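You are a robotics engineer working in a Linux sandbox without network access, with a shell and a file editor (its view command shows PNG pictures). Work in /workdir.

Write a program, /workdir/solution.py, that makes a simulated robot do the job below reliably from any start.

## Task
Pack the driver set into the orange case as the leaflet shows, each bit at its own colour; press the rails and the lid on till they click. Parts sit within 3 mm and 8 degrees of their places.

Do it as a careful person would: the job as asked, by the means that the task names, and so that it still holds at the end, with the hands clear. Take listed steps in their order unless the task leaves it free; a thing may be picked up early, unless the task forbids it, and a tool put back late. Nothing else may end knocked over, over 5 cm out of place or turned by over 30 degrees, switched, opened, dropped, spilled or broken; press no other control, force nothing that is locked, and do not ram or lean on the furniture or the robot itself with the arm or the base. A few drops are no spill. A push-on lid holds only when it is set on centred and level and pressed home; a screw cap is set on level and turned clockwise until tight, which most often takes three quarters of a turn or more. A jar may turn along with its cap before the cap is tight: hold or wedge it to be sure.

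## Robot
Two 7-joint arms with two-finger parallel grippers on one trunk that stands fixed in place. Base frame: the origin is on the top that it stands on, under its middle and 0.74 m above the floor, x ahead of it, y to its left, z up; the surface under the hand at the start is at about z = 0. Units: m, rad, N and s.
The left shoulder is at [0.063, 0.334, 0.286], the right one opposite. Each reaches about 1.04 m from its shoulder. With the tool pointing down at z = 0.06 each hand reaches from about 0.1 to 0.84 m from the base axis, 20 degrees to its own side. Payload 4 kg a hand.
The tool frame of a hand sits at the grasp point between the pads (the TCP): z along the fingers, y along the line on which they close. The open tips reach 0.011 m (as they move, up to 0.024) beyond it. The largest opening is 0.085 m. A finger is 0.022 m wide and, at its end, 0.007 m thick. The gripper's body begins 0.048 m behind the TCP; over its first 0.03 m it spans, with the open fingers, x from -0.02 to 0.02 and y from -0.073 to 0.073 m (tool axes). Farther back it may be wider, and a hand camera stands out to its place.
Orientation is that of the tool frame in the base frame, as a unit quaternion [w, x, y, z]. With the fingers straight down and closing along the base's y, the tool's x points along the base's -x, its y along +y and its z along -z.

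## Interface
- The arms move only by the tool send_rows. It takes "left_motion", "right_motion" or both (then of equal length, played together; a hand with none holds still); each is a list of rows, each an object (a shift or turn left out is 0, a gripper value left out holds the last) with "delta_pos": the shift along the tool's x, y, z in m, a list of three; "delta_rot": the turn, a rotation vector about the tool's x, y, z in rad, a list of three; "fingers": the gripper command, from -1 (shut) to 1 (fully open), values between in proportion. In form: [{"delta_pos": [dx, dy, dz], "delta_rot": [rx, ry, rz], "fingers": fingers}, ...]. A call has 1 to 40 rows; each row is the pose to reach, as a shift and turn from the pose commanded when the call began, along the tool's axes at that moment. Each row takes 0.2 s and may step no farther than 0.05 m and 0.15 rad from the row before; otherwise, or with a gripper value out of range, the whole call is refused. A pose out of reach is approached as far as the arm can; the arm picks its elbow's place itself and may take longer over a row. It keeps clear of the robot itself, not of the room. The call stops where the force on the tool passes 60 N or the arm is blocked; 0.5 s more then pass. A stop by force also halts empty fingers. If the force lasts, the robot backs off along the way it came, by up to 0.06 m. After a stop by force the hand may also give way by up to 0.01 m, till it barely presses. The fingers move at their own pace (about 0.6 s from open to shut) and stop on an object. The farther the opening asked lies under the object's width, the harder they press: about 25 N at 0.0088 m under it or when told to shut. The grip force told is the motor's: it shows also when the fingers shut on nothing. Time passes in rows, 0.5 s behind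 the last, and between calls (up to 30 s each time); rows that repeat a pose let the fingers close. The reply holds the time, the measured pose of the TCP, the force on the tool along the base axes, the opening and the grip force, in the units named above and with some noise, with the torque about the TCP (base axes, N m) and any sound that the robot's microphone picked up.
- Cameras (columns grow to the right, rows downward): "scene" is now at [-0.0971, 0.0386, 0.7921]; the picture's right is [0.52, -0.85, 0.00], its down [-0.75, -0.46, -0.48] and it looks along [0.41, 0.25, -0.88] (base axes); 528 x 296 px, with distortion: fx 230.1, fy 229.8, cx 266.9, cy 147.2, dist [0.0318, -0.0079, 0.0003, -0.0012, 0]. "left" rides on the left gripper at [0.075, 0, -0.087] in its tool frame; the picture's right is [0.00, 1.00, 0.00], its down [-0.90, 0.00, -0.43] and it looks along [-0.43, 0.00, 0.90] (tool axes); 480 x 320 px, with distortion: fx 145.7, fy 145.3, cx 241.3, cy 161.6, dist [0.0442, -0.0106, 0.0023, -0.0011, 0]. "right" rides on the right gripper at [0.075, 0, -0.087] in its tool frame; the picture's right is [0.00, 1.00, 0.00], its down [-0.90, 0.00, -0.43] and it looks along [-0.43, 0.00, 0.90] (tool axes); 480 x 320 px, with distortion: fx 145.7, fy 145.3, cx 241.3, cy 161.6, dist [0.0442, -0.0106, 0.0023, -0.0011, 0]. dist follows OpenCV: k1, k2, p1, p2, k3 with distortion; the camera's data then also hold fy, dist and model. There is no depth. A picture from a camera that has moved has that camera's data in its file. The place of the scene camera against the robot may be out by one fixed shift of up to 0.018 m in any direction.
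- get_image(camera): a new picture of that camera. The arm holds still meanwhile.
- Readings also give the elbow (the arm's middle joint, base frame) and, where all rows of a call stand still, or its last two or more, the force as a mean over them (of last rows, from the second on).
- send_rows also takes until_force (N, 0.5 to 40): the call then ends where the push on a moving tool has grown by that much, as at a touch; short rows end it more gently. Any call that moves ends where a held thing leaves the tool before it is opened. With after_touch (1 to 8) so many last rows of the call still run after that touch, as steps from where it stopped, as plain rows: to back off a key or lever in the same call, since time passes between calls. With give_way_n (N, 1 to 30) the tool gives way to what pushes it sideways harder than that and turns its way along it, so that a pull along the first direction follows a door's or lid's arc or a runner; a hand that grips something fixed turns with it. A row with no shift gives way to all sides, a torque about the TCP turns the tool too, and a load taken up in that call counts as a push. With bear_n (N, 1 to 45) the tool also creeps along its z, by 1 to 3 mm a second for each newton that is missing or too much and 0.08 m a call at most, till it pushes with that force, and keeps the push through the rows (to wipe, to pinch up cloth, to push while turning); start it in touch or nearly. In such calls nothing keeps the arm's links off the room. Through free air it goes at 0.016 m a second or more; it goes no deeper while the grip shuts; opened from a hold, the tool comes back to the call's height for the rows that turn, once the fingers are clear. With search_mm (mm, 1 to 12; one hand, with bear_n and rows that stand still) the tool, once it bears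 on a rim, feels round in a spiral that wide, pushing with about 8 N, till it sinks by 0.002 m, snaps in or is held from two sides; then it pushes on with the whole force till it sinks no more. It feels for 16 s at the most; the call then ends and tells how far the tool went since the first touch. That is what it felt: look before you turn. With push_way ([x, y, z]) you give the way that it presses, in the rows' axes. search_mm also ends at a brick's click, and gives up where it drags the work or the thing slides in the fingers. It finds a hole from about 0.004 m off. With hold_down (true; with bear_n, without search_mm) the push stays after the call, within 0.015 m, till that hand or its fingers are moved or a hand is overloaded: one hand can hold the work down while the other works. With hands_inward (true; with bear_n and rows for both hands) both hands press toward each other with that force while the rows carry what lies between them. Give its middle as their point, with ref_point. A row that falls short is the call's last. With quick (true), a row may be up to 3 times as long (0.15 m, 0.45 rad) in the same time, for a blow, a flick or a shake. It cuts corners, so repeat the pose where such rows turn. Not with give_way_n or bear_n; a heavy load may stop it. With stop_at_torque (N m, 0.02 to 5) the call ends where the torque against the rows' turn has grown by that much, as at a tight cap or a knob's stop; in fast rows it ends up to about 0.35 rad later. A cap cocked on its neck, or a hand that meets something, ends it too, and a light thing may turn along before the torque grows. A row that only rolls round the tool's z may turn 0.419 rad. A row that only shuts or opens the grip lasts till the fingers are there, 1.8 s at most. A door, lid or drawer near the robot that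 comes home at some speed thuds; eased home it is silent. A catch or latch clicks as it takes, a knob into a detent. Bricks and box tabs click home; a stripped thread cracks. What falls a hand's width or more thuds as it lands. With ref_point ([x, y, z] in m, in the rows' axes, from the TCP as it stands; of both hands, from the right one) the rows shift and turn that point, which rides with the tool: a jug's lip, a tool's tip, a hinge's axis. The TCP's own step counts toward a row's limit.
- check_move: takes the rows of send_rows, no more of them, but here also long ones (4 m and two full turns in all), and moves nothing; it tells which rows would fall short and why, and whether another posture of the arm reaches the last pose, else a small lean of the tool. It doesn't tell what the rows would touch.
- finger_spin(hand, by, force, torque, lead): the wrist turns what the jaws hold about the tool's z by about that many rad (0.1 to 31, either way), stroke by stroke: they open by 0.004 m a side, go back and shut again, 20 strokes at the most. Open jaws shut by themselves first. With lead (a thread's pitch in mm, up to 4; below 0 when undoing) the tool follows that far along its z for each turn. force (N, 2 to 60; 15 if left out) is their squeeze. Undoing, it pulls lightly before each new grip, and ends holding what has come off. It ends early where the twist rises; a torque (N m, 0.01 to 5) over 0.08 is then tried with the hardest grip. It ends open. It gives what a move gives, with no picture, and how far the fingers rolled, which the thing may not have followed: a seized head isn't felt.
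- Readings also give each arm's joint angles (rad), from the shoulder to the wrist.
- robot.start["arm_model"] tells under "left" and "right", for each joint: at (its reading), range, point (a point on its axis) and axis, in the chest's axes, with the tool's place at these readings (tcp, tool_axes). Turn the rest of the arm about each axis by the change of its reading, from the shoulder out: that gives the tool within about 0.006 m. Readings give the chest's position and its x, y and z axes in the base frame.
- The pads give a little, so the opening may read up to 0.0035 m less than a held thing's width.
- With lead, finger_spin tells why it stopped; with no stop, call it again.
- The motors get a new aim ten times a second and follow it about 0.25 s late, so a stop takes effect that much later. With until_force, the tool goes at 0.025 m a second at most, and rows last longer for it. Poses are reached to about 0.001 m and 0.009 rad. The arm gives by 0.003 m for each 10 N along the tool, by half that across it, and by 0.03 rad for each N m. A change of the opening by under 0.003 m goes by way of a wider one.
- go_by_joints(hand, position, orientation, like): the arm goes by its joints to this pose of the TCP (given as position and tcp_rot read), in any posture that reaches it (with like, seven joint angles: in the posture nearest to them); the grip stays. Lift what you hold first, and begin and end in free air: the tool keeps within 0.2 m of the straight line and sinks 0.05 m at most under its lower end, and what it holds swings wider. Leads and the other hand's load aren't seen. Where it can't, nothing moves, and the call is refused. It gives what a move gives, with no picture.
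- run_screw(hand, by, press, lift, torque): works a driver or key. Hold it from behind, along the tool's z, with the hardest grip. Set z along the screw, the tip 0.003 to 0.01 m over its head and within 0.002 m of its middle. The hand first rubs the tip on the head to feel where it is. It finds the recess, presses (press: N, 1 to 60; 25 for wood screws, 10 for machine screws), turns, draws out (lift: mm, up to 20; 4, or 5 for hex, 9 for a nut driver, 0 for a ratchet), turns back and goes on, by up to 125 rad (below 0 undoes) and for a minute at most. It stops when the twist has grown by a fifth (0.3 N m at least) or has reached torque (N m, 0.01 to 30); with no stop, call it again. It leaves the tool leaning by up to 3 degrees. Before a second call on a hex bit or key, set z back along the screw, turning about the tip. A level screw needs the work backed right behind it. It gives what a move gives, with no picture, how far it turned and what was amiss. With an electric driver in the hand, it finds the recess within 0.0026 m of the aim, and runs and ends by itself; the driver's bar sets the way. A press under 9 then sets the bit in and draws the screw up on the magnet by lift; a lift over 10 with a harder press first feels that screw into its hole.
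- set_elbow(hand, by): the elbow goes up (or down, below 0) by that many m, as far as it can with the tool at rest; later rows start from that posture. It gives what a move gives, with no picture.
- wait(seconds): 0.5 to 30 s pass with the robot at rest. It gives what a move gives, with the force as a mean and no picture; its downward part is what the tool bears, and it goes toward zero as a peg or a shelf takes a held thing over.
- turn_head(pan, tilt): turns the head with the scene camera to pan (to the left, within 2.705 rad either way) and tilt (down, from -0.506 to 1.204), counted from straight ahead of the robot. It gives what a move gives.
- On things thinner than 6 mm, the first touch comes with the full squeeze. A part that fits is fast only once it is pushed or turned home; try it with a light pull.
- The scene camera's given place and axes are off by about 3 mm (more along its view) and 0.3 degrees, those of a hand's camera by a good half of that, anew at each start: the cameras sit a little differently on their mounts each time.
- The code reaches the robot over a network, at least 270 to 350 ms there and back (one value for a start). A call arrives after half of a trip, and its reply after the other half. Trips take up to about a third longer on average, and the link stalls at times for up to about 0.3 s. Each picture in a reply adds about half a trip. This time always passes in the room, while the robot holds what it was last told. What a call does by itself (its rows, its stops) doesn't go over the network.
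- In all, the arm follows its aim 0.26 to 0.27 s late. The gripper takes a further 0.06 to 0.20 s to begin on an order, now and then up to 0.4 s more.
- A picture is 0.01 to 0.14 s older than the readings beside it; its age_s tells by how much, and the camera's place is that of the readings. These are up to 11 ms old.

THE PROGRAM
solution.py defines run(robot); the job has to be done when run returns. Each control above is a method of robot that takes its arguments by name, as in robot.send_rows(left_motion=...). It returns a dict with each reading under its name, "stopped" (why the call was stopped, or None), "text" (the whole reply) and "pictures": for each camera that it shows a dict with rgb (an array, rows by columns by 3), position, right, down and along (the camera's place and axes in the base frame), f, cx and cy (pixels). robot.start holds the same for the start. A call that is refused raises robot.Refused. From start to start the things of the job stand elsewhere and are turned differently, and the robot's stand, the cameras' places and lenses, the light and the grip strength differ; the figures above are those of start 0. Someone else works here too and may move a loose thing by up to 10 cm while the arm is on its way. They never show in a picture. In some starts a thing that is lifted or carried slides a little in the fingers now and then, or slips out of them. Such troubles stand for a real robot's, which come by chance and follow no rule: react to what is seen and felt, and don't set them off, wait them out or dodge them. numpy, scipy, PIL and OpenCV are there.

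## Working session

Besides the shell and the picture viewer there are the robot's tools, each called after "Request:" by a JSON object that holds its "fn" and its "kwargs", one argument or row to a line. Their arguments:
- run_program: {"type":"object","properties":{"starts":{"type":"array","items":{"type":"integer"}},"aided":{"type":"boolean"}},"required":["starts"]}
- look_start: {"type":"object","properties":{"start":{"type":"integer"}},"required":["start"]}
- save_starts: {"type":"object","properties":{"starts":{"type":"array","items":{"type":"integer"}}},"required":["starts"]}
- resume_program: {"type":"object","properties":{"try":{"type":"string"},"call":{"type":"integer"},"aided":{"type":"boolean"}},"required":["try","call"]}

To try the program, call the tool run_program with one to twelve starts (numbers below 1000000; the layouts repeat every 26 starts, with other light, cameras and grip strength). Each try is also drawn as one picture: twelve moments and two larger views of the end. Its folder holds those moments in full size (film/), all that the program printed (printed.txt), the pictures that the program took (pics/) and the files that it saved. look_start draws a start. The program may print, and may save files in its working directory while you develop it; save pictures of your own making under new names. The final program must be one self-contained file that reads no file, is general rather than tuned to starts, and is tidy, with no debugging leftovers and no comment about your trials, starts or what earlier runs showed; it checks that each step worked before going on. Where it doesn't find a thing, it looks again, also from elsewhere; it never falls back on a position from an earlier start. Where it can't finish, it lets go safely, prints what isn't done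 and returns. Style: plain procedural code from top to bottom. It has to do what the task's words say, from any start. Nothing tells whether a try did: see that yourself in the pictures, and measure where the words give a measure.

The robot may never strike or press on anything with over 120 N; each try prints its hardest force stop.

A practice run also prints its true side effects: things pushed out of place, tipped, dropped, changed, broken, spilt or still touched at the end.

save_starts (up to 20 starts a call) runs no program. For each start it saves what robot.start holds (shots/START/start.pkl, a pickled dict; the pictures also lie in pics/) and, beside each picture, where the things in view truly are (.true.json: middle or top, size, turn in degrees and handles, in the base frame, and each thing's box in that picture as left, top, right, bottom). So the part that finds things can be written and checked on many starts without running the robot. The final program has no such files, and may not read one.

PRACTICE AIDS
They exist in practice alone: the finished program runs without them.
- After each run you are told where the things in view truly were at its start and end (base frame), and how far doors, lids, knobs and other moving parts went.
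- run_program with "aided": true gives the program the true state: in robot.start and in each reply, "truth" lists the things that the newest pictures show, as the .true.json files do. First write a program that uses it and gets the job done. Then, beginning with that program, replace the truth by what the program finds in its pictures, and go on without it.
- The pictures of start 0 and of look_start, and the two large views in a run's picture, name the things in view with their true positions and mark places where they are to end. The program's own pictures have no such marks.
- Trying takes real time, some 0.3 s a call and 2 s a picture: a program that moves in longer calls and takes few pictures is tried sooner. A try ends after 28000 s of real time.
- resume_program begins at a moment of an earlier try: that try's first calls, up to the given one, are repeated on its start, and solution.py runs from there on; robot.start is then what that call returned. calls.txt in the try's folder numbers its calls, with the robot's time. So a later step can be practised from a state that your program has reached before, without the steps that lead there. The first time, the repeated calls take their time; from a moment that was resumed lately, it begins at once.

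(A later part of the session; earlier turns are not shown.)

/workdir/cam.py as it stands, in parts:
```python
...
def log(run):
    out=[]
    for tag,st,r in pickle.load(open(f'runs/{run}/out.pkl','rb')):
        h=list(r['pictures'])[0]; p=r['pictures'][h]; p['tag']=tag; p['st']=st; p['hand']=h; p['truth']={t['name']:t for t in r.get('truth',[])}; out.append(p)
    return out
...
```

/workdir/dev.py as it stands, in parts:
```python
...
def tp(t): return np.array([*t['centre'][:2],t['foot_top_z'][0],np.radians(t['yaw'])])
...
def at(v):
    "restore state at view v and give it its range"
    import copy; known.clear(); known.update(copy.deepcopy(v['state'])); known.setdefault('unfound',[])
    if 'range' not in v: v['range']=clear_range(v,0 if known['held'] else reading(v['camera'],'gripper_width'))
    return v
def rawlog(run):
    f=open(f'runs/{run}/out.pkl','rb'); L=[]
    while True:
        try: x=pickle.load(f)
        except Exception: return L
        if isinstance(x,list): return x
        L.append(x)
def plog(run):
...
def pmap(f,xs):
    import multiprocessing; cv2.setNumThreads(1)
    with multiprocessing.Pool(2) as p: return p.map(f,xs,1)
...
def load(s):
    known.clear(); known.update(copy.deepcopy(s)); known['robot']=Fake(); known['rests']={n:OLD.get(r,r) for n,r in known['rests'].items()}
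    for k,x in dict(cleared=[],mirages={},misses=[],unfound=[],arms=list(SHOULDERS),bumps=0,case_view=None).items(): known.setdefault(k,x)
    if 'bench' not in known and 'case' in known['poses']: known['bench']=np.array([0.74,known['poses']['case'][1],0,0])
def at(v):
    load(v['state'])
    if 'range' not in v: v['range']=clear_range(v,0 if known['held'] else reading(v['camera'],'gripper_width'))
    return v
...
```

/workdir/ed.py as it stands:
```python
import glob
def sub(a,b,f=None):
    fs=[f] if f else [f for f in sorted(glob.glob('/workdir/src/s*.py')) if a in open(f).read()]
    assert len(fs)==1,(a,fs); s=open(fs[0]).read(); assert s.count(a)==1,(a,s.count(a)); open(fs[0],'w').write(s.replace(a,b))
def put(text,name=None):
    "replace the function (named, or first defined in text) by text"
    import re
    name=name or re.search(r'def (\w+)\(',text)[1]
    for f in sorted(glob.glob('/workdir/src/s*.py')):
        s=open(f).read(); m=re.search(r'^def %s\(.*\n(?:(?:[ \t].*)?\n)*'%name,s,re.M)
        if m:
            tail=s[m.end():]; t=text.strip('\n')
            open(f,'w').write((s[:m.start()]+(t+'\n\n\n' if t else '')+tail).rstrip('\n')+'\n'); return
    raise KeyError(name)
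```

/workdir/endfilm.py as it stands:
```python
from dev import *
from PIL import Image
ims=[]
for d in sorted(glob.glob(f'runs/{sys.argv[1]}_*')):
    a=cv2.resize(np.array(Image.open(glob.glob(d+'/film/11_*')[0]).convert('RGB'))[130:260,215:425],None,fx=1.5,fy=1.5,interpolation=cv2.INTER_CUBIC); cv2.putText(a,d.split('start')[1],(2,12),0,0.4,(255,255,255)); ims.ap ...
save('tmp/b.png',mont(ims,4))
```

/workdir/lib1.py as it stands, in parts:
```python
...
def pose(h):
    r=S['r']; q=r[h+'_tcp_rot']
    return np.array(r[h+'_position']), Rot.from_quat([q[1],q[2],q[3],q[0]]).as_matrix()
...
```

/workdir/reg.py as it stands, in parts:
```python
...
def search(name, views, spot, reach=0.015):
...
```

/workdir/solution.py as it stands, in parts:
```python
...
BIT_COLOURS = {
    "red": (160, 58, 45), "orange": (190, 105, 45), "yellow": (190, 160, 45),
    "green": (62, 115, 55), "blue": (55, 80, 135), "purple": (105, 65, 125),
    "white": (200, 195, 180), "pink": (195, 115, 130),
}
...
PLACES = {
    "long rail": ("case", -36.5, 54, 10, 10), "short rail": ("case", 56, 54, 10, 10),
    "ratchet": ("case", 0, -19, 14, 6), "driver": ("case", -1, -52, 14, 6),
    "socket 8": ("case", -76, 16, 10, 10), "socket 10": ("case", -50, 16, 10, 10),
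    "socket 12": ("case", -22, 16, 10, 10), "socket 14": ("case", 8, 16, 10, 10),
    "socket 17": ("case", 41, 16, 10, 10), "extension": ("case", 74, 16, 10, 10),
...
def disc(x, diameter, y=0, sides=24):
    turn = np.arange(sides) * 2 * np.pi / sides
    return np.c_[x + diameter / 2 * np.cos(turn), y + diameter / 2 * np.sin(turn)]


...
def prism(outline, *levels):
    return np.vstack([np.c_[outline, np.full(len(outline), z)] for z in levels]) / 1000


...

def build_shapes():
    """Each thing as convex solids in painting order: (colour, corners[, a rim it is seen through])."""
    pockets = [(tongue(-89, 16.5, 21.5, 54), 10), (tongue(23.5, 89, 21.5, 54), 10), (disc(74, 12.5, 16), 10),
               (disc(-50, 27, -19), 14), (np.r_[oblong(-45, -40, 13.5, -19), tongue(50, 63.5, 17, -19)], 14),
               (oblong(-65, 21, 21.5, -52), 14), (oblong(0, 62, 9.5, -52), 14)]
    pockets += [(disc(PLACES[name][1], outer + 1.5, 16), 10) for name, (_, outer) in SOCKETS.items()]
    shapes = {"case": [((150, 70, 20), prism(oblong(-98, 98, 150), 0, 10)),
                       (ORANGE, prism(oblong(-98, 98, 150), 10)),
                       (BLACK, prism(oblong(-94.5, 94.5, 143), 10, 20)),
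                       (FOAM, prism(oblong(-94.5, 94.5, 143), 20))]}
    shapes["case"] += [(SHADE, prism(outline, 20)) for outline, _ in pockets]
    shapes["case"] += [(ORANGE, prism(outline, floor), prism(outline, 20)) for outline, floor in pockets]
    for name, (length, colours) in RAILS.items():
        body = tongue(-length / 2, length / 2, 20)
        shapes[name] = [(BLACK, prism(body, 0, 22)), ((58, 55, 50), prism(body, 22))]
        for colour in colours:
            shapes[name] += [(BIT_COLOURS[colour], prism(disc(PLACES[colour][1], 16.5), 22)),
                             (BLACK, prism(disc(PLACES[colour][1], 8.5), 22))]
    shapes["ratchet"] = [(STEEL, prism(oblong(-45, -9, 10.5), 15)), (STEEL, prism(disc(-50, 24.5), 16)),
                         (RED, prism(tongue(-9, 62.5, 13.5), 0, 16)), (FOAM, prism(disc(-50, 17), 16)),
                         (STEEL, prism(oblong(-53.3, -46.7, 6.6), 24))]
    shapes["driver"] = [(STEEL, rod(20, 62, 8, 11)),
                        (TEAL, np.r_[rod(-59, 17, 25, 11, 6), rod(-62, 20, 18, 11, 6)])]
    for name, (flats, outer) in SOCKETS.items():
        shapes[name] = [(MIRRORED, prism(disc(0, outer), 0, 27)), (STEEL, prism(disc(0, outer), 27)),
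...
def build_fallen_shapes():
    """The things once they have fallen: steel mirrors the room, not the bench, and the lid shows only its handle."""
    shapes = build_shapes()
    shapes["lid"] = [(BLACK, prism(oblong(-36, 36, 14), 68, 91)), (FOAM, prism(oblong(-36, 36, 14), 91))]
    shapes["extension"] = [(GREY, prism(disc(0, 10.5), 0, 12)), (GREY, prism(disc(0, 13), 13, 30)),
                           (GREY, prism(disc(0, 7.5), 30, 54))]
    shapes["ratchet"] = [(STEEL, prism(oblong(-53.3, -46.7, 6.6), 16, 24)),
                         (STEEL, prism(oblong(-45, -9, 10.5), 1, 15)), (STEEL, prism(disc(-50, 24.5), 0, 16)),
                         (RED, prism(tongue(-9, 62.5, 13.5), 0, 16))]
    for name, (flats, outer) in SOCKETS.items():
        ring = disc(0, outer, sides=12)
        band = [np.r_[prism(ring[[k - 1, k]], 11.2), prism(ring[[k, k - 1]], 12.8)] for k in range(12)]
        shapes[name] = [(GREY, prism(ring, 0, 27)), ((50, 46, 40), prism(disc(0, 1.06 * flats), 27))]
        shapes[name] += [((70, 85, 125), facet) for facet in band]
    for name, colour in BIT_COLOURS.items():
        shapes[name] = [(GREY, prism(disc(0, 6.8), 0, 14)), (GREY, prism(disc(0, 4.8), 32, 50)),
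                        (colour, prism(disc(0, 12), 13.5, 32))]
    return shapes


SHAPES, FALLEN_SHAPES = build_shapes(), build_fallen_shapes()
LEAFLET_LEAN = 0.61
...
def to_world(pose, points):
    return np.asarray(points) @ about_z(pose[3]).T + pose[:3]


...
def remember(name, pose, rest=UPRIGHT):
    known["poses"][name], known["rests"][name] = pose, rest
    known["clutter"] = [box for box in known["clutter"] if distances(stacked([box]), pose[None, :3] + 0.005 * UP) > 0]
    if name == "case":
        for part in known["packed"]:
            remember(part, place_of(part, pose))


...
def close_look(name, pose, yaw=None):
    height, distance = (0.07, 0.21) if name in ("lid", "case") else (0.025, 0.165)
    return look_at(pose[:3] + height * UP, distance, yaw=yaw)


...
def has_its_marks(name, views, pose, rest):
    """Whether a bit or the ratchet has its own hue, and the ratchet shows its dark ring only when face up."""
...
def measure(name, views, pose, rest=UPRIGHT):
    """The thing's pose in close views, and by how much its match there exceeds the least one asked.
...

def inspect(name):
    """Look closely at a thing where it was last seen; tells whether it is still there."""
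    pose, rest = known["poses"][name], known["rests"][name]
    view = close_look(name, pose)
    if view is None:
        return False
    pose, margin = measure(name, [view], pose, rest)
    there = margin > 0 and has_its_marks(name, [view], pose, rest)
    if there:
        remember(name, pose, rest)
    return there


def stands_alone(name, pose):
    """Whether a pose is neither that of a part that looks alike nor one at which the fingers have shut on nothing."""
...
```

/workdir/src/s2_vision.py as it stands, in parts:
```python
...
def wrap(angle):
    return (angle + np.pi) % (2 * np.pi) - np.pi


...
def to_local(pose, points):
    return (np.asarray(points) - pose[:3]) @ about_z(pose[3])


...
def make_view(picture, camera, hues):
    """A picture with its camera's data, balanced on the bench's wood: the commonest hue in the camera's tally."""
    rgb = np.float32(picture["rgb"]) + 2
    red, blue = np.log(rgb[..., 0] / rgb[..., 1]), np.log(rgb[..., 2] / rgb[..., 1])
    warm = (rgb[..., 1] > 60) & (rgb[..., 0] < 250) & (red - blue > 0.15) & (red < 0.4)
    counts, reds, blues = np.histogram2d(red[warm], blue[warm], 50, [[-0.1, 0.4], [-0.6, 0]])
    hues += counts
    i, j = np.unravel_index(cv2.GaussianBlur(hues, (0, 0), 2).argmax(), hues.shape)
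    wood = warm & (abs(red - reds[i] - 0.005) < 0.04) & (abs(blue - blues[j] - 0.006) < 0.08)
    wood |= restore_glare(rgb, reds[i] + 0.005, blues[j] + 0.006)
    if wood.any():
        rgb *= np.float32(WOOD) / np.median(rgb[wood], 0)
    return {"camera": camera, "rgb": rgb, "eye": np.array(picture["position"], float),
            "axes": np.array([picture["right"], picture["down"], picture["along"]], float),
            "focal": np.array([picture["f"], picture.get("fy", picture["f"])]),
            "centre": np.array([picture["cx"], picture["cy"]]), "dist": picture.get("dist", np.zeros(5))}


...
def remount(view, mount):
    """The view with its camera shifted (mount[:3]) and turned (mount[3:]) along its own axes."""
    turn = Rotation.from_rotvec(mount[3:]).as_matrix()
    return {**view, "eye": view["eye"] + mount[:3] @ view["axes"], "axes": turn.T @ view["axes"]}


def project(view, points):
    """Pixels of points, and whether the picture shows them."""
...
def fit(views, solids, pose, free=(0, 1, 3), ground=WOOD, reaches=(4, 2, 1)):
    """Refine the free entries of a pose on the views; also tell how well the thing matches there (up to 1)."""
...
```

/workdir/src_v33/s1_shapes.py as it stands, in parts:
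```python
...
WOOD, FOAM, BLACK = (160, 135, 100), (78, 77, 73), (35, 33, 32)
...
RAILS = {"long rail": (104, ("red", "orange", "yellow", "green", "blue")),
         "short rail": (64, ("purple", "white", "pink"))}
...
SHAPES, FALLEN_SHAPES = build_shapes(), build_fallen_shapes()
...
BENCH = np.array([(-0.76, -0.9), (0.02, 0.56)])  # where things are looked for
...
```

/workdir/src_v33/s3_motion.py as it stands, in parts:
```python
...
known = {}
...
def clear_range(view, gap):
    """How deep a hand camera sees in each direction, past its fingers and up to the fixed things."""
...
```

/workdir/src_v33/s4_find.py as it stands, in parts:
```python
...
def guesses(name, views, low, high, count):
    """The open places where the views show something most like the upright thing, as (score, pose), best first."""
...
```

View /workdir/tmp/a.png

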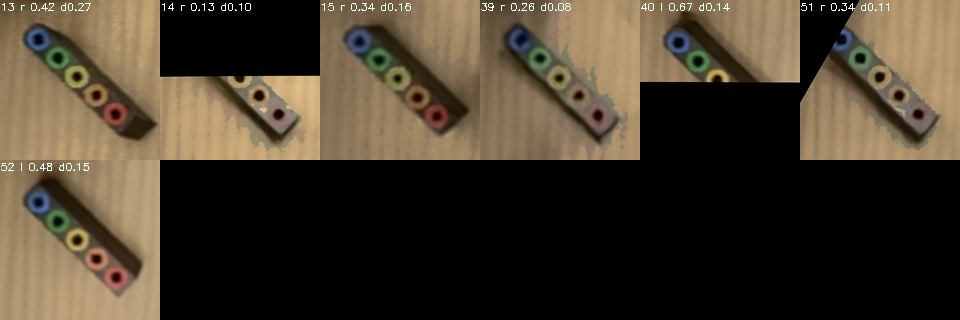

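```bash
cd /workdir && export OMP_NUM_THREADS=1 && python - <<'E'
from ed import *
put('''
def restore_glare(rgb, wood, red, blue):
    """Make up the clipped values of overexposed wood, given its hue and its other pixels; tells where it is."""
    green = np.where(rgb[..., 1] < 250, rgb[..., 1], np.maximum(rgb[..., 1], rgb[..., 2] / np.exp(blue)))
    glaring = (rgb[..., 0] >= 250) & (rgb[..., 2] < 240) & (abs(np.log(rgb[..., 2] / green) - blue) < 0.08)
    if glaring.any():
        glaring &= rgb[..., 2] < 1.35 * np.median(rgb[wood | glaring, 2])
    rgb[glaring, :2] = np.maximum(rgb[glaring, :2], green[glaring, None] * (np.exp(red), 1))
    return glaring
''')
sub("restore_glare(rgb, reds[i]","restore_glare(rgb, wood, reds[i]")
E
cat > t87.py <<'E'
from dev import *
np.set_printoptions(precision=3)
r=sys.argv[1]; V=plog(r); T={}
for v in V[:60]:
    for k,t in v['truth'].items(): T.setdefault(k,t)
last=[v for v in V if v['stack'].startswith('explore')][-1]; load(last['state'])
views=[remount({**v,'range':clear_range(v,0.03)},known['mounts'][v['camera']]) for v in V if v['stack'].startswith('explore>survey')]
v2=[{**v,'range':clear_range(v,0.03)} for v in V[41:]]
for n in list(known['poses']):
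    if n not in('case','lid'): del known['poses'][n]
name='long rail'; t=tp(T[name]); base=SHAPES[name]
for sheen in (0,50,70,90,110):
  for holes in (0,1):
    SHAPES[name]=[(c if c==BLACK and (k==0 or not holes) else tuple(np.hypot(c,sheen*(0.5 if c==BLACK else 1)).clip(0,255)),p) for k,(c,p) in enumerate(base)]
    print(sheen,holes,[round(float(fit([remount({**V[k],'range':clear_range(V[k],0.03)},known['mounts'][V[k]['camera']]*(k<29))],SHAPES[name],t)[1]),2) for k in (13,14,15,39,40,51,52)],[[(round(float(s),2),round(1000*np.hypot(*(p-t)[:2]))) for s,p in guesses(name,w,*BENCH,4)[:2]] for w in (views,v2)])
E
python t87.py 035_start15604
```

```text
0 0 [0.42, 0.13, 0.34, 0.26, 0.67, 0.34, 0.48] [[(0.23, 75), (0.18, 11)], [(0.42, 2), (0.29, 76)]]
0 1 [0.42, 0.13, 0.34, 0.26, 0.67, 0.34, 0.48] [[(0.23, 75), (0.18, 11)], [(0.42, 2), (0.29, 76)]]
50 0 [0.46, 0.3, 0.37, 0.32, 0.71, 0.43, 0.53] [[(0.41, 1), (0.22, 80)], [(0.48, 2), (0.28, 75)]]
50 1 [0.44, 0.28, 0.35, 0.31, 0.71, 0.41, 0.51] [[(0.24, 76), (0.22, 80)], [(0.46, 2), (0.28, 75)]]
70 0 [0.47, 0.38, 0.38, 0.37, 0.73, 0.48, 0.55] [[(0.43, 1), (0.21, 80)], [(0.51, 1), (0.28, 76)]]
70 1 [0.44, 0.35, 0.36, 0.35, 0.71, 0.45, 0.52] [[(0.41, 1), (0.21, 80)], [(0.48, 1), (0.28, 75)]]
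90 0 [0.48, 0.45, 0.38, 0.42, 0.73, 0.52, 0.56] [[(0.45, 1), (0.21, 80)], [(0.53, 1), (0.23, 66)]]
90 1 [0.44, 0.4, 0.36, 0.39, 0.71, 0.48, 0.52] [[(0.41, 1), (0.21, 80)], [(0.5, 1), (0.23, 66)]]
110 0 [0.49, 0.51, 0.39, 0.46, 0.71, 0.55, 0.55] [[(0.45, 1), (0.2, 74)], [(0.54, 1), (0.22, 67)]]
110 1 [0.43, 0.45, 0.35, 0.41, 0.7, 0.5, 0.51] [[(0.41, 1), (0.2, 74)], [(0.5, 1), (0.22, 66)]]
```

```bash
cd /workdir && export OMP_NUM_THREADS=1 && ls runs/*/out.pkl | sed 's/runs.//; s/_start.*//' | uniq -c | tr '\n' ' '; nproc; cat > t88.py <<'E'
from dev import *
np.set_printoptions(precision=2)
BASE={n:SHAPES[n] for n in RAILS}; SH=(0,50,70,90)
def one(r):
    out=[]
    try: L=rawlog(r)
    except Exception: return out
    H={h:np.zeros((50,50)) for h in('left','right','scene')}
    for k,p in enumerate(L[:70]):
        v=make_view(p,p['hand'],H[p['hand']])
        if 'state' not in p or p['hand']=='scene' or not re.search('inspect|pick$',p.get('stack','')): continue
        for key in('eye','axes','state'): v[key]=p[key]
        at(v)
        for n in RAILS:
            t=p['truth'].get(n)
            if not t or t['tilt']>1 or tp(t)[2]>0.002 or n not in known['poses'] or np.hypot(*(v['eye']-tp(t)[:3])[:2])>0.09 or np.hypot(*(known['poses'][n]-tp(t))[:2])>0.005 or not project(v,tp(t)[:3])[1]: continue
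            row=[]
            for s in SH:
                S=[(c if c==BLACK else tuple(np.hypot(c,s)),q) for c,q in BASE[n]]; pose,sc=fit([v],S,known['poses'][n]); d=to_local(tp(t),pose[:3])*1000
                row.append((sc,d[0],d[1],np.degrees(wrap(pose[3]-tp(t)[3]))))
            out.append((r,k,n,p['stack'].endswith('pick'),row))
    return out
R=[d.split('/')[1] for d in sorted(glob.glob('runs/*/out.pkl')) if d.split('/')[1]>='017']
O=sum(pmap(one,R),[]); pickle.dump(O,open('tmp/o88.pkl','wb'))
for pk in(False,True):
    A=np.array([o[4] for o in O if o[3]==pk]); print(pk,len(A))
    for i,s in enumerate(SH): print(s,'score',np.percentile(A[:,i,0],[0,2,10,50,90]),'mean',A[:,i,1:].mean(0),'sd',A[:,i,1:].std(0),'max',abs(A[:,i,1:]).max(0))
E
time python t88.py
```

```text
      1 006       3 007       2 008       8 009       2 010       2 011      12 012       2 013       1 014      12 015       8 016       4 017       7 018       8 019       4 020       6 021       8 022       8 023       2 024       4 025      12 026      12 032       1 035 1multiprocessing.pool.RemoteTraceback: 
"""
Traceback (most recent call last):
  File "/workdir/t88.py", line 10, in one
    v=make_view(p,p['hand'],H[p['hand']])
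                  ~^^^^^^^^
TypeError: tuple indices must be integers or slices, not str
"""

The above exception was the direct cause of the following exception:

Traceback (most recent call last):
  File "/workdir/t88.py", line 24, in <module>
    O=sum(pmap(one,R),[]); pickle.dump(O,open('tmp/o88.pkl','wb'))
          ~~~~^^^^^^^
  File "/workdir/dev.py", line 57, in pmap
    with multiprocessing.Pool(2) as p: return p.map(f,xs,1)
                                              ~~~~~^^^^^^^^
TypeError: tuple indices must be integers or slices, not str

real	1m11.777s
user	1m55.695s
sys	0m6.118s
```

```bash
cd /workdir && export OMP_NUM_THREADS=1 && sed -i 's/    for k,p in enumerate(L\[:70\]):/    for k,p in enumerate([p for p in L[:70] if isinstance(p,dict)]):/' t88.py && time python t88.py 2>&1 | tail -12
```

```text
False 121
0 score [0.44 0.45 0.49 0.6  0.72] mean [0.14 0.04 0.02] sd [0.37 0.33 0.29] max [1.01 0.8  0.86]
50 score [0.49 0.5  0.52 0.63 0.73] mean [0.11 0.05 0.05] sd [0.36 0.34 0.29] max [0.89 0.8  0.79]
70 score [0.5  0.51 0.54 0.64 0.71] mean [0.1  0.05 0.06] sd [0.38 0.35 0.29] max [0.91 0.88 0.72]
90 score [0.48 0.49 0.54 0.63 0.69] mean [0.06 0.05 0.05] sd [0.37 0.36 0.29] max [0.82 0.94 0.9 ]
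True 146
0 score [0.39 0.46 0.5  0.57 0.68] mean [0.22 0.04 0.05] sd [0.51 0.37 0.34] max [1.28 1.   1.15]
50 score [0.44 0.48 0.51 0.58 0.66] mean [0.18 0.02 0.05] sd [0.5  0.39 0.37] max [1.36 1.   1.57]
70 score [0.44 0.47 0.49 0.57 0.64] mean [0.18 0.02 0.05] sd [0.52 0.41 0.39] max [1.34 1.16 1.71]
90 score [0.43 0.44 0.46 0.54 0.62] mean [0.17 0.02 0.04] sd [0.52 0.4  0.37] max [1.31 1.14 1.62]
real	1m6.203s
user	2m4.793s
sys	0m4.085s
```

```bash
cd /workdir && export OMP_NUM_THREADS=1 && python - <<'E'
from ed import *
sub('''def build_shapes():
    """Each thing as convex solids in painting order: (colour, corners[, a rim it is seen through])."""
''','''def build_shapes(sheen):
    """Each thing as convex solids in painting order: (colour, corners[, a rim it is seen through]).

    The sheen is the lamplight that the rails' tops mirror.
    """
''')
sub("((58, 55, 50), prism(body, 22))]","(tuple(np.hypot((58, 55, 50), sheen)), prism(body, 22))]")
sub('''            shapes[name] += [(BIT_COLOURS[colour], prism(disc(PLACES[colour][1], 16.5), 22)),''','''            shapes[name] += [(tuple(np.hypot(BIT_COLOURS[colour], sheen)), prism(disc(PLACES[colour][1], 16.5), 22)),''')
sub("    shapes = build_shapes()\n","    shapes = build_shapes(sheen=0)\n")
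sub("build_shapes(), build_fallen_shapes()","build_shapes(sheen=70), build_fallen_shapes()")
put('''
def inspect(name):
    """Look closely at a thing where it was last seen, in doubt also from the sides; tells whether it is still there."""
    last, rest = known["poses"][name], known["rests"][name]
    for aside in (0, 0.06, -0.06):
        view = close_look(name, to_world(last, (0, aside, 0)))
        pose, margin = measure(name, [view], last, rest) if view else (None, -1)
        if margin > 0 and has_its_marks(name, [view], pose, rest):
            remember(name, pose, rest)
            return True
        if not -0.1 < margin <= 0:
            break
    return False
''')
E
cat > inject3.py <<'E'
# ======== overexposure (dev only)
_mv=make_view; _G={}
def make_view(picture,camera,hues):
    if camera!='scene':
        if camera not in _G:
            a=np.float32(known['robot'].start['pictures'][camera]['rgb'])[:170]; w=(a[...,0]>1.15*a[...,2])&(a[...,1]>25); g=np.percentile(a[...,1][w],70)
            b=np.float32(known['robot'].start['pictures']['right']['rgb'])[:170]; real=np.percentile(b[...,1],70)>225
            _G[camera]=1 if real else {'left':225,'right':245}[camera]/g; print('GAIN',camera,_G[camera])
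        picture={**picture,'rgb':np.uint8(np.clip(picture['rgb']*float(_G[camera]),0,255))}; known['robot'].pic['rgb']=picture['rgb']
    return _mv(picture,camera,hues)
E
head -5 t72.py; head -5 t74.py; python t84.py 035_start15604; (cat src/s*.py harness.py inject3.py; echo "_LIMIT=1900") > solution.py; df -h /workdir | tail -1
```

```text
from dev import *
import dev; PP=dev.PP=[-1.5,0.4]
for a in sys.argv[2:]: k,x=a.split('='); PP[int(k)]=float(x)
D=incase(); sel=sys.argv[1]; T={s:t[0] for s,W,t in pickle.load(open('tmp/lid.pkl','rb'))}
def centre_of(n,pose,rest): c=corners_of(SHAPES[n]); f=part_frame(n,pose,rest); return f[0]+f[1]@((c.min(0)+c.max(0))/2), np.degrees(np.arccos(np.clip(f[1][2,2],-1,1)))
from dev import *
F=falls()
def one(i):
    f=F[i]; t=f['t']; n=f['name']; load(f['state']); known['poses'].pop(n,None); g=np.random.default_rng(i); c0=np.array(t['centre']); p=c0+g.normal(0,0.004,3)
    if n!='lid' and not may_touch_case(n,p): p=likeliest_rest(n,f['close'][:1],p)[1]
lid 0.48 long rail 0.43 short rail 0.62 ratchet 0.59 driver 0.62 {'case': 0, 'lid': 0, 'long rail': 1, 'short rail': 1, 'ratchet': 0, 'driver': 2, 'block': 1, 'yellow': 2, 'purple': 2, 'red': 1, 'pink': 1, 'blue': 1, 'orange': 2, 'white': 2, 'green': 2}
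[[0.32, -0.8, 0.03, 0.05, 0.12], [0.31, -0.74, 0.03, 0.03, 0.02], [0.29, -0.58, 0.05, 0.05, 0.07], [0.08, 0.1, 0.04, 0.02, 0.04], [0.56, 0.37, 0.24, 0.29, 0.14]]
/dev/vda        252G   24G   58G  30% /
```

Request:
{"fn": "run_program", "kwargs": {
  "starts": [15604,40102,40506],
  "aided": true
}}

```text
start 15604: the program ran to its end; ended at 1635 s after 702 calls; force stops 0; side effects: none; picture: runs/037_start15604/film.png
truly, at the start (base frame, m): orange driver case middle [0.306, -0.002, 0.01], turned -85.0 degrees; red collar bit middle [0.402, -0.276, 0.033], turned -96.0 degrees; orange collar bit middle [0.41, -0.199, 0.033], turned -96.0 degrees; yellow collar bit middle [0.397, -0.328, 0.033], turned -96.0 degrees; green collar bit middle [0.415, -0.147, 0.033], turned -96.0 degrees; blue collar bit middle [0.407, -0.224, 0.033], turned -96.0 degrees; purple collar bit middle [0.399, -0.302, 0.033], turned -96.0 degrees; white collar bit middle [0.413, -0.173, 0.033], turned -96.0 degrees; pink collar bit middle [0.405, -0.25, 0.033], turned -96.0 degrees; eight millimetre socket middle [0.489, -0.287, 0.014], turned -141.0 degrees; ten millimetre socket middle [0.286, -0.165, 0.014], turned -111.0 degrees; twelve millimetre socket middle [0.437, 0.017, 0.014], turned -46.0 degrees; fourteen millimetre socket middle [0.186, -0.237, 0.014], turned -175.0 degrees; seventeen millimetre socket middle [0.386, -0.448, 0.014], turned 31.0 degrees; extension bar middle [0.234, -0.239, 0.027], turned -100.0 degrees; ratchet middle [0.122, 0.107, 0.012], turned 7.0 degrees
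truly, at the end (base frame, m): orange driver case middle [0.306, -0.002, 0.01], turned -85.0 degrees; seventeen millimetre socket middle [0.326, -0.042, 0.024], turned 95.0 degrees; extension bar middle [0.329, -0.074, 0.037], turned -67.0 degrees; ratchet middle [0.287, -0.004, 0.026], turned -84.0 degrees; teal bit driver middle [0.255, -0.005, 0.025], turned -85.0 degrees; long bit rail middle [0.357, 0.039, 0.021], turned -85.0 degrees; short bit rail middle [0.365, -0.053, 0.021], turned -85.0 degrees; clear case lid middle [0.306, -0.002, 0.056], turned -85.0 degrees; burnt lamp module middle [0.24, -0.664, 0.012], turned -90.0 degrees; long torch body middle [0.32, -0.784, 0.066], turned -90.0 degrees; torch head middle [0.29, -0.584, 0.028], turned -90.0 degrees; reflector middle [0.33, -0.664, 0.014], turned -90.0 degrees

start 40102: the program ran to its end; ended at 1169 s after 520 calls; force stops 0; side effects: none; picture: runs/037_start40102/film.png
truly, at the start (base frame, m): orange driver case middle [0.308, 0.21, 0.01], turned 162.0 degrees; red collar bit middle [0.469, -0.033, 0.033], turned -92.0 degrees; orange collar bit middle [0.472, 0.045, 0.033], turned -92.0 degrees; yellow collar bit middle [0.466, -0.084, 0.033], turned -92.0 degrees; green collar bit middle [0.474, 0.097, 0.033], turned -92.0 degrees; blue collar bit middle [0.471, 0.019, 0.033], turned -92.0 degrees; purple collar bit middle [0.468, -0.059, 0.033], turned -92.0 degrees; white collar bit middle [0.473, 0.071, 0.033], turned -92.0 degrees; pink collar bit middle [0.47, -0.007, 0.033], turned -92.0 degrees; eight millimetre socket middle [0.379, 0.079, 0.014], turned -105.0 degrees; ten millimetre socket middle [0.358, 0.004, 0.014], turned 111.0 degrees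; twelve millimetre socket middle [0.381, -0.052, 0.014], turned -19.0 degrees; fourteen millimetre socket middle [0.414, 0.044, 0.014], turned 97.0 degrees; seventeen millimetre socket middle [0.552, -0.052, 0.014], turned -177.0 degrees; extension bar middle [0.211, -0.027, 0.027], turned -110.0 degrees; ratchet middle [0.396, -0.189, 0.012], turned -172.0 degrees
truly, at the end (base frame, m): orange driver case middle [0.308, 0.21, 0.01], turned 162.0 degrees; red collar bit middle [0.363, 0.134, 0.045], turned -18.0 degrees; orange collar bit middle [0.344, 0.141, 0.045], turned -19.0 degrees; yellow collar bit middle [0.324, 0.147, 0.045], turned -19.0 degrees; green collar bit middle [0.305, 0.154, 0.045], turned -19.0 degrees; blue collar bit middle [0.287, 0.16, 0.045], turned -32.0 degrees; purple collar bit middle [0.256, 0.17, 0.045], turned -49.0 degrees; white collar bit middle [0.237, 0.177, 0.045], turned -78.0 degrees; pink collar bit middle [0.218, 0.183, 0.045], turned -37.0 degrees; eight millimetre socket middle [0.374, 0.17, 0.024], turned -54.0 degrees; ten millimetre socket middle [0.349, 0.179, 0.024], turned 137.0 degrees; twelve millimetre socket middle [0.323, 0.187, 0.024], turned 33.0 degrees; fourteen millimetre socket middle [0.294, 0.197, 0.024], turned 111.0 degrees; seventeen millimetre socket middle [0.264, 0.208, 0.024], turned -78.0 degrees; ratchet middle [0.314, 0.228, 0.026], turned 161.0 degrees; teal bit driver middle [0.326, 0.258, 0.025], turned 161.0 degrees

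start 40506: the program ran to its end; ended at 1502 s after 615 calls; force stops 0; side effects: none; picture: runs/037_start40506/film.png
truly, at the start (base frame, m): orange driver case middle [0.348, 0.279, 0.01], turned -90.0 degrees; red collar bit middle [0.417, -0.046, 0.033], turned -99.0 degrees; orange collar bit middle [0.429, 0.032, 0.033], turned -99.0 degrees; yellow collar bit middle [0.409, -0.097, 0.033], turned -99.0 degrees; green collar bit middle [0.437, 0.083, 0.033], turned -99.0 degrees; blue collar bit middle [0.425, 0.006, 0.033], turned -99.0 degrees; purple collar bit middle [0.413, -0.071, 0.033], turned -99.0 degrees; white collar bit middle [0.433, 0.057, 0.033], turned -99.0 degrees; pink collar bit middle [0.421, -0.02, 0.033], turned -99.0 degrees; eight millimetre socket middle [0.265, -0.156, 0.014], turned -88.0 degrees; ten millimetre socket middle [0.358, 0.05, 0.014], turned -135.0 degrees; twelve millimetre socket middle [0.261, 0.051, 0.014], turned 102.0 degrees; fourteen millimetre socket middle [0.386, -0.171, 0.014], turned -145.0 degrees; seventeen millimetre socket middle [0.456, 0.137, 0.014], turned -137.0 degrees; extension bar middle [0.264, 0.008, 0.027], turned -110.0 degrees; ratchet middle [0.201, 0.31, 0.012], turned 68.0 degrees
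truly, at the end (base frame, m): orange driver case middle [0.348, 0.279, 0.01], turned -90.0 degrees; red collar bit middle [0.402, 0.355, 0.045], turned -90.0 degrees; orange collar bit middle [0.402, 0.335, 0.045], turned -90.0 degrees; yellow collar bit middle [0.402, 0.315, 0.045], turned -90.0 degrees; green collar bit middle [0.402, 0.296, 0.045], turned -90.0 degrees; blue collar bit middle [0.402, 0.275, 0.045], turned -90.0 degrees; purple collar bit middle [0.402, 0.243, 0.045], turned -45.0 degrees; white collar bit middle [0.402, 0.224, 0.045], turned -76.0 degrees; pink collar bit middle [0.402, 0.203, 0.045], turned -45.0 degrees; eight millimetre socket middle [0.364, 0.355, 0.024], turned 21.0 degrees; ten millimetre socket middle [0.364, 0.329, 0.024], turned -102.0 degrees; twelve millimetre socket middle [0.364, 0.301, 0.024], turned 116.0 degrees; fourteen millimetre socket middle [0.364, 0.271, 0.024], turned -102.0 degrees; seventeen millimetre socket middle [0.364, 0.238, 0.024], turned -91.0 degrees; extension bar middle [0.364, 0.205, 0.037], turned -110.0 degrees; ratchet middle [0.329, 0.279, 0.026], turned -90.0 degrees
```

```bash
cd /workdir && cat src_v33/s*.py > solution.py; ./sm.sh 037; grep -h '^FINAL\|^EXPL' runs/037*/printed.txt | sed 's/ yaw 0 tilt 0//g' | cut -c1-800; for d in runs/037*; do echo $d; grep '^M ' $d/printed.txt | grep -v 'find_upright\|track_case' | awk '/inspect|new|examine|shows/' | sed 's/locate>inspect>measure//; s/(0, 0) //; s/ tilt 0//; s/shift [0-9.]* //' | cut -c1-90 | tr '\n' ';'; echo; done
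```

```text
start15604 GAIN right 1 | GAIN left 1 | off {'socket 17': 631} | long rail pecks4 | socket 14 plans3 SLIP | extension plans2 | yellow pecks4 | green pecks4 | The set is packed and the lid is on. | real 1530 cpu 118 MB 374
start40102 GAIN right 1.75 | GAIN left 1.3157895 | off {} | The set is packed and the lid is on. | real 1027 cpu 96 MB 374
start40506 GAIN left 1.433121 | GAIN right 1.4411764 | True missing {'socket 12'} off {} | long rail plans3 SLIP,SLIP | ratchet plans2 SLIP | driver plans2 | socket 14 pop | extension plans2 | orange pecks3 | The set is packed and the lid is on. | real 1401 cpu 161 MB 375
EXPLORED True missing set() off {'socket 17': 631} clutter [[0.31, -0.8, 0.04, 0.05, 0.08], [0.31, -0.74, 0.04, 0.03, 0.03], [0.29, -0.58, 0.05, 0.05, 0.07], [0.56, 0.37, 0.24, 0.29, 0.14]]
FINAL {'long rail': '0.1 0.4 0.0', 'short rail': '-0.1 0.3 0.0', 'ratchet': '0.3 -0.1 0.0 yaw 1 tilt 0', 'driver': '-0.5 0.9 0.0', 'socket 8': '0.2 0.7 0.0', 'socket 10': '0.2 0.4 0.0', 'socket 12': '0.3 -0.0 0.0', 'socket 14': '0.5 0.3 0.0', 'socket 17': '0.6 0.4 0.0', 'extension': '-0.3 0.6 0.0', 'red': '-0.1 -0.1 0.0', 'orange': '1.0 0.0 0.0', 'yellow': '0.0 -0.6 0.0', 'green': '0.2 0.6 0.0', 'blue': '0.2 -0.1 0.0', 'purple': '0.8 -0.0 0.0', 'white': '-0.1 0.3 0.0', 'pink': '0.0 0.6 0.0', 'lid': '-277.6 51.4 -10.0 yaw -1 tilt 0'}
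EXPLORED True missing set() off {} clutter [[0.44, -0.66, 0.08, 0.03, 0.06], [0.37, -0.54, 0.06, 0.14, 0.11], [0.38, -0.42, 0.03, 0.03, 0.06], [0.34, -0.33, 0.05, 0.05, 0.1]]
FINAL {'long rail': '-0.1 0.4 0.0 yaw -1 tilt 0', 'short rail': '0.1 -0.0 0.0 yaw -1 tilt 0', 'ratchet': '-1.1 -0.3 0.0 yaw -1 tilt 0', 'driver': '-2.2 0.5 0.0 yaw -1 tilt 0', 'socket 8': '-0.1 1.3 0.0', 'socket 10': '0.5 0.5 0.0', 'socket 12': '-0.3 0.9 0.0', 'socket 14': '0.3 0.4 0.0', 'socket 17': '-0.7 -0.8 0.0', 'extension': '-0.2 -0.4 0.0', 'red': '-0.2 1.0 0.0', 'orange': '0.9 0.5 0.0', 'yellow': '0.9 0.7 0.0', 'green': '1.1 -0.1 0.0', 'blue': '0.1 -0.3 0.0', 'purple': '0.1 -0.2 0.0', 'white': '0.4 -1.0 0.0', 'pink': '0.3 -0.8 0.0', 'lid': '276.5 -236.1 -10.0 yaw 27 tilt 0'}
EXPLORED True missing {'socket 12'} off {} clutter [[0.37, -0.54, 0.06, 0.14, 0.14], [0.38, -0.42, 0.02, 0.02, 0.1], [0.29, -0.4, 0.02, 0.04, 0.03], [0.34, -0.33, 0.04, 0.05, 0.09], [0.18, 0.27, 0.02, 0.03, 0.04]]
FINAL {'long rail': '0.5 0.0 0.0', 'short rail': '0.0 0.0 0.0', 'ratchet': '0.0 0.0 0.0', 'driver': '-1.0 1.0 0.0', 'socket 8': '0.0 -0.0 0.0', 'socket 10': '-0.0 -1.0 0.0', 'socket 12': '0.0 -0.0 0.0', 'socket 14': '0.0 0.0 0.0', 'socket 17': '0.0 -0.0 0.0', 'extension': '0.0 -0.0 0.0', 'red': '0.5 0.0 0.0', 'orange': '0.5 0.0 0.0', 'yellow': '0.5 0.0 0.0', 'green': '-0.5 0.0 0.0', 'blue': '0.5 0.0 0.0', 'purple': '0.0 0.0 0.0', 'white': '-1.0 0.0 0.0', 'pink': '0.0 0.0 0.0', 'lid': '-255.0 -77.0 -10.0 yaw 2 tilt 0'}
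runs/037_start15604
M explore>locate>inspect | lid | pic 37 score 0.01 err 27.9 -65.7 0.0 179.4;M locate>inspect | long rail | pic 43 score 0.43 err -0.6 0.4 0.0 0.2;M locate>inspect | short rail | pic 47 score 0.62 err 0.1 0.6 0.0 -0.0;M locate>inspect | ratchet | pic 51 score 0.72 err 0.2 -0.6 0.0 -0.7;M locate>inspect | driver | pic 55 score 0.55 err -0.3 1.2 0.0 0.7;M locate>inspect | socket 8 | pic 59 score 0.78 err -0.3 0.2 0.0 0.0;M locate>inspect | socket 10 | pic 63 score 0.72 err -0.0 0.1 0.0 0.0;M locate>inspect | socket 12 | pic 67 score 0.41 err -0.7 -0.8 0.0 0.0;M locate>inspect | socket 12 | pic 68 score 0.53 err -0.2 -0.0 0.0 0.0;M locate>inspect | socket 14 | pic 72 score 0.61 err 0.3 0.4 0.0 0.0;M examine | socket 14 | None 1 pic 74 margin -1.00 None ;M new [[0.293, -0.158]] [0.293, -0.158, 0.01];M examine | socket 14 | (0, -90) 1 pic 76 margin 0.15 [ 0.2945 -0.1573  0.      4.776 ] er;M examine | socket 14 | (0, -90) 5 pic 76 margin 0.04 [ 0.2939 -0.1574  0.      4.8336] er;M examine | socket 14 | (0, -180) 1 pic 82 margin 0.24 [ 0.4913 -0.3618  0.      0.    ] e;M examine | socket 14 | 5 pic 82 margin 0.21 [ 0.4912 -0.3611  0.      4.7124] err 0.2 -0.;M locate>inspect | socket 17 | pic 90 score 0.03 ;M locate>inspect | extension | pic 124 score 0.16 err 0.7 -4.7 0.0 0.0;M locate>inspect | extension | pic 159 score 0.83 err 0.0 -0.5 0.0 0.0;M locate>inspect | red | pic 163 score 0.56 err 0.4 -0.7 0.0 -0.0;M locate>inspect | orange | pic 167 score 0.51 err 0.4 -1.2 0.0 -0.0;M locate>inspect | yellow | pic 171 score 0.25 err 0.2 -1.5 0.0 -0.0;M locate>inspect | green | pic 175 score 0.58 err 0.3 0.1 0.0 -0.0;M locate>inspect | blue | pic 179 score 0.66 err 0.3 -0.7 0.0 -0.0;M locate>inspect | purple | pic 183 score 0.46 err 0.6 -0.2 0.0 -0.0;M locate>inspect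 | white | pic 187 score 0.81 err -0.3 0.2 0.0 -0.0;M locate>inspect | pink | pic 191 score 0.49 err -0.1 -0.3 0.0 -0.0;M shows pink 0.04 pic 194;M locate>inspect | lid | pic 195 score 0.49 err 0.3 -0.6 0.0 179.7;
runs/037_start40102
M explore>locate>inspect | lid | pic 43 score 0.51 err -0.2 -0.7 0.0 179.6;M locate>inspect | long rail | pic 44 score 0.53 err 0.5 -0.2 0.0 -0.1;M locate>inspect | short rail | pic 48 score 0.67 err 0.5 -0.7 0.0 0.2;M locate>inspect | ratchet | pic 52 score 0.81 err 0.1 0.0 0.0 0.4;M locate>inspect | driver | pic 56 score 0.58 err -0.9 -0.3 0.0 0.4;M locate>inspect | socket 8 | pic 60 score 0.59 err -0.0 -0.7 0.0 0.0;M locate>inspect | socket 10 | pic 64 score 0.59 err -0.7 -0.6 0.0 -0.0;M locate>inspect | socket 12 | pic 68 score 0.69 err -0.3 -0.4 0.0 0.0;M locate>inspect | socket 14 | pic 72 score 0.56 err -0.2 -0.7 0.0 -0.0;M locate>inspect | socket 17 | pic 76 score 0.61 err 0.6 0.4 0.0 0.0;M locate>inspect | extension | pic 80 score 0.64 err -0.2 -0.3 0.0 0.0;M locate>inspect | red | pic 84 score 0.65 err -0.7 0.6 0.0 0.0;M locate>inspect | orange | pic 88 score 0.40 err 0.9 -1.0 0.0 0.0;M locate>inspect | yellow | pic 92 score 0.37 err 0.6 -1.0 0.0 -0.0;M locate>inspect | green | pic 96 score 0.49 err 0.2 0.1 0.0 -0.0;M locate>inspect | blue | pic 100 score 0.64 err -0.6 0.4 0.0 -0.0;M locate>inspect | purple | pic 104 score 0.48 err 0.2 0.5 0.0 -0.0;M locate>inspect | white | pic 108 score 0.60 err -0.1 -0.2 0.0 -0.0;M locate>inspect | pink | pic 112 score 0.29 err -0.5 0.6 0.0 -0.0;M locate>search_upright>inspect | pink | pic 116 score 0.26 err 0.2 -0.0 0.0 0.0;M locate>search_upright>inspect | pink | pic 135 score 0.46 err -0.1 -0.3 0.0 0.0;M locate>inspect | lid | pic 139 score 0.50 err -0.3 -0.6 0.0 179.6;
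runs/037_start40506
M explore>locate>inspect | lid | pic 46 score 0.45 err -0.2 -0.2 0.0 -179.9;M locate>inspect | long rail | pic 47 score 0.62 err -0.3 -0.5 0.0 0.0;M examine | long rail | 5 pic 49 margin 0.35 [0.4646 0.2242 0.     5.0019] err -0.4 0.2 0.;M examine | long rail | 5 pic 55 margin 0.32 [0.4514 0.2505 0.     4.9239] err 0.4 0.5 0.0;M locate>inspect | short rail | pic 63 score 0.60 err 0.1 -0.3 0.0 0.2;M locate>inspect | ratchet | pic 67 score 0.57 err -0.3 -0.2 0.0 -0.3;M examine | ratchet | 5 pic 69 margin 0.08 [0.2016 0.3113 0.     1.1875] err -0.4 0.4 0.0;M locate>inspect | driver | pic 77 score 0.52 err -0.6 -0.5 0.0 -0.0;M locate>inspect | driver | pic 79 score 0.04 err 74.1 -18.0 0.0 3.2;M locate>inspect | socket 8 | pic 88 score 0.69 err -0.2 0.2 0.0 0.0;M locate>inspect | socket 10 | pic 92 score 0.53 err -0.1 -0.4 0.0 0.0;M locate>inspect | socket 14 | pic 118 score 0.45 err -0.0 0.8 0.0 0.0;M locate>inspect | socket 14 | pic 119 score 0.49 err 0.2 0.6 0.0 0.0;M locate>inspect | socket 14 | pic 120 score 0.65 err 0.5 1.2 0.0 0.0;M locate>inspect | socket 17 | pic 124 score 0.48 err 0.1 0.1 0.0 0.0;M locate>inspect | socket 17 | pic 125 score 0.52 err 0.0 1.1 0.0 0.0;M locate>inspect | extension | pic 129 score 0.72 err 0.6 0.7 0.0 0.0;M locate>inspect | extension | pic 131 score 0.72 err 0.5 0.9 0.0 0.0;M locate>inspect | red | pic 135 score 0.66 err 0.3 0.4 0.0 -0.0;M locate>inspect | orange | pic 139 score 0.70 err -0.1 -0.3 0.0 -0.0;M locate>inspect | yellow | pic 143 score 0.29 err 0.5 -0.4 0.0 -0.0;M locate>inspect | green | pic 147 score 0.63 err 0.4 0.0 0.0 -0.0;M locate>inspect | blue | pic 151 score 0.70 err -0.4 -0.1 0.0 -0.0;M locate>inspect | purple | pic 155 score 0.64 err 0.1 0.1 0.0 -0.0;M locate>inspect | white | pic 159 score 0.61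 err 0.6 -0.1 0.0 -0.0;M locate>inspect | pink | pic 163 score 0.55 err -0.4 -0.2 0.0 -0.0;M locate>inspect | lid | pic 167 score 0.56 ;
```

```bash
cd /workdir && export OMP_NUM_THREADS=1 && python endfilm.py 037; rm -rf src_v38; cp -r src src_v38; cat src/s*.py > solution.py; python lint.py; wc -l solution.py; diff <(cat src_v33/s*.py) solution.py; grep -n 'pop\|snap' runs/037_start40506/printed.txt | cut -c1-220
```

```text
unused ['run'] twice []
2047
2046 solution.py
74,75c74,78
< def build_shapes():
<     """Each thing as convex solids in painting order: (colour, corners[, a rim it is seen through])."""
---
> def build_shapes(sheen):
>     """Each thing as convex solids in painting order: (colour, corners[, a rim it is seen through]).
> 
>     The sheen is the lamplight that the rails' tops mirror.
>     """
88c91
<         shapes[name] = [(BLACK, prism(body, 0, 22)), ((58, 55, 50), prism(body, 22))]
---
>         shapes[name] = [(BLACK, prism(body, 0, 22)), (tuple(np.hypot((58, 55, 50), sheen)), prism(body, 22))]
90c93
<             shapes[name] += [(BIT_COLOURS[colour], prism(disc(PLACES[colour][1], 16.5), 22)),
---
>             shapes[name] += [(tuple(np.hypot(BIT_COLOURS[colour], sheen)), prism(disc(PLACES[colour][1], 16.5), 22)),
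116c119
<     shapes = build_shapes()
---
>     shapes = build_shapes(sheen=0)
134c137
< SHAPES, FALLEN_SHAPES = build_shapes(), build_fallen_shapes()
---
> SHAPES, FALLEN_SHAPES = build_shapes(sheen=70), build_fallen_shapes()
181a185,194
> def restore_glare(rgb, wood, red, blue):
>     """Make up the clipped values of overexposed wood, given its hue and its other pixels; tells where it is."""
>     green = np.where(rgb[..., 1] < 250, rgb[..., 1], np.maximum(rgb[..., 1], rgb[..., 2] / np.exp(blue)))
>     glaring = (rgb[..., 0] >= 250) & (rgb[..., 2] < 240) & (abs(np.log(rgb[..., 2] / green) - blue) < 0.08)
>     if glaring.any():
>         glaring &= rgb[..., 2] < 1.35 * np.median(rgb[wood | glaring, 2])
>     rgb[glaring, :2] = np.maximum(rgb[glaring, :2], green[glaring, None] * (np.exp(red), 1))
>     return glaring
> 
> 
190a204
>     wood |= restore_glare(rgb, wood, reds[i] + 0.005, blues[j] + 0.006)
1043,1052c1057,1067
<     """Look closely at a thing where it was last seen; tells whether it is still there."""
<     pose, rest = known["poses"][name], known["rests"][name]
<     view = close_look(name, pose)
<     if view is None:
<         return False
<     pose, margin = measure(name, [view], pose, rest)
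<     there = margin > 0 and has_its_marks(name, [view], pose, rest)
<     if there:
<         remember(name, pose, rest)
<     return there
---
>     """Look closely at a thing where it was last seen, in doubt also from the sides; tells whether it is still there."""
>     last, rest = known["poses"][name], known["rests"][name]
>     for aside in (0, 0.06, -0.06):
>         view = close_look(name, to_world(last, (0, aside, 0)))
>         pose, margin = measure(name, [view], last, rest) if view else (None, -1)
>         if margin > 0 and has_its_marks(name, [view], pose, rest):
>             remember(name, pose, rest)
>             return True
>         if not -0.1 < margin <= 0:
>             break
>     return False
256:# 179 insert>feel_into_pocket>lower>glide l 540.1 [0.4022, 0.3154, 0.0458] [-0.8, -0.8, -2.5] 0.0202 heard: snap | stopped in row 19 (left hand): touch
281:# 198 insert>feel_into_pocket>lower>glide l 586.1 [0.4021, 0.2238, 0.0455] [1.3, -0.2, -2.0] 0.0201 heard: snap | stopped in row 30 (left hand): touch
529:# 404 insert>let_go>glide l 1046.0 [0.3641, 0.2713, 0.0456] [0.3, -0.2, 0.5] 0.0243 heard: pop
537:# 411 review>press_rail>lower>glide l 1070.5 [0.4024, 0.316, 0.056] [0.5, -0.3, 0.6] 0.0 heard: snap | stopped in row 28 (left hand): touch
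806:# 611 insert>press_home>glide l 1490.0 [0.3484, 0.2791, 0.1083] [-5.1, 2.8, 19.0] 0.0162 heard: snap
```

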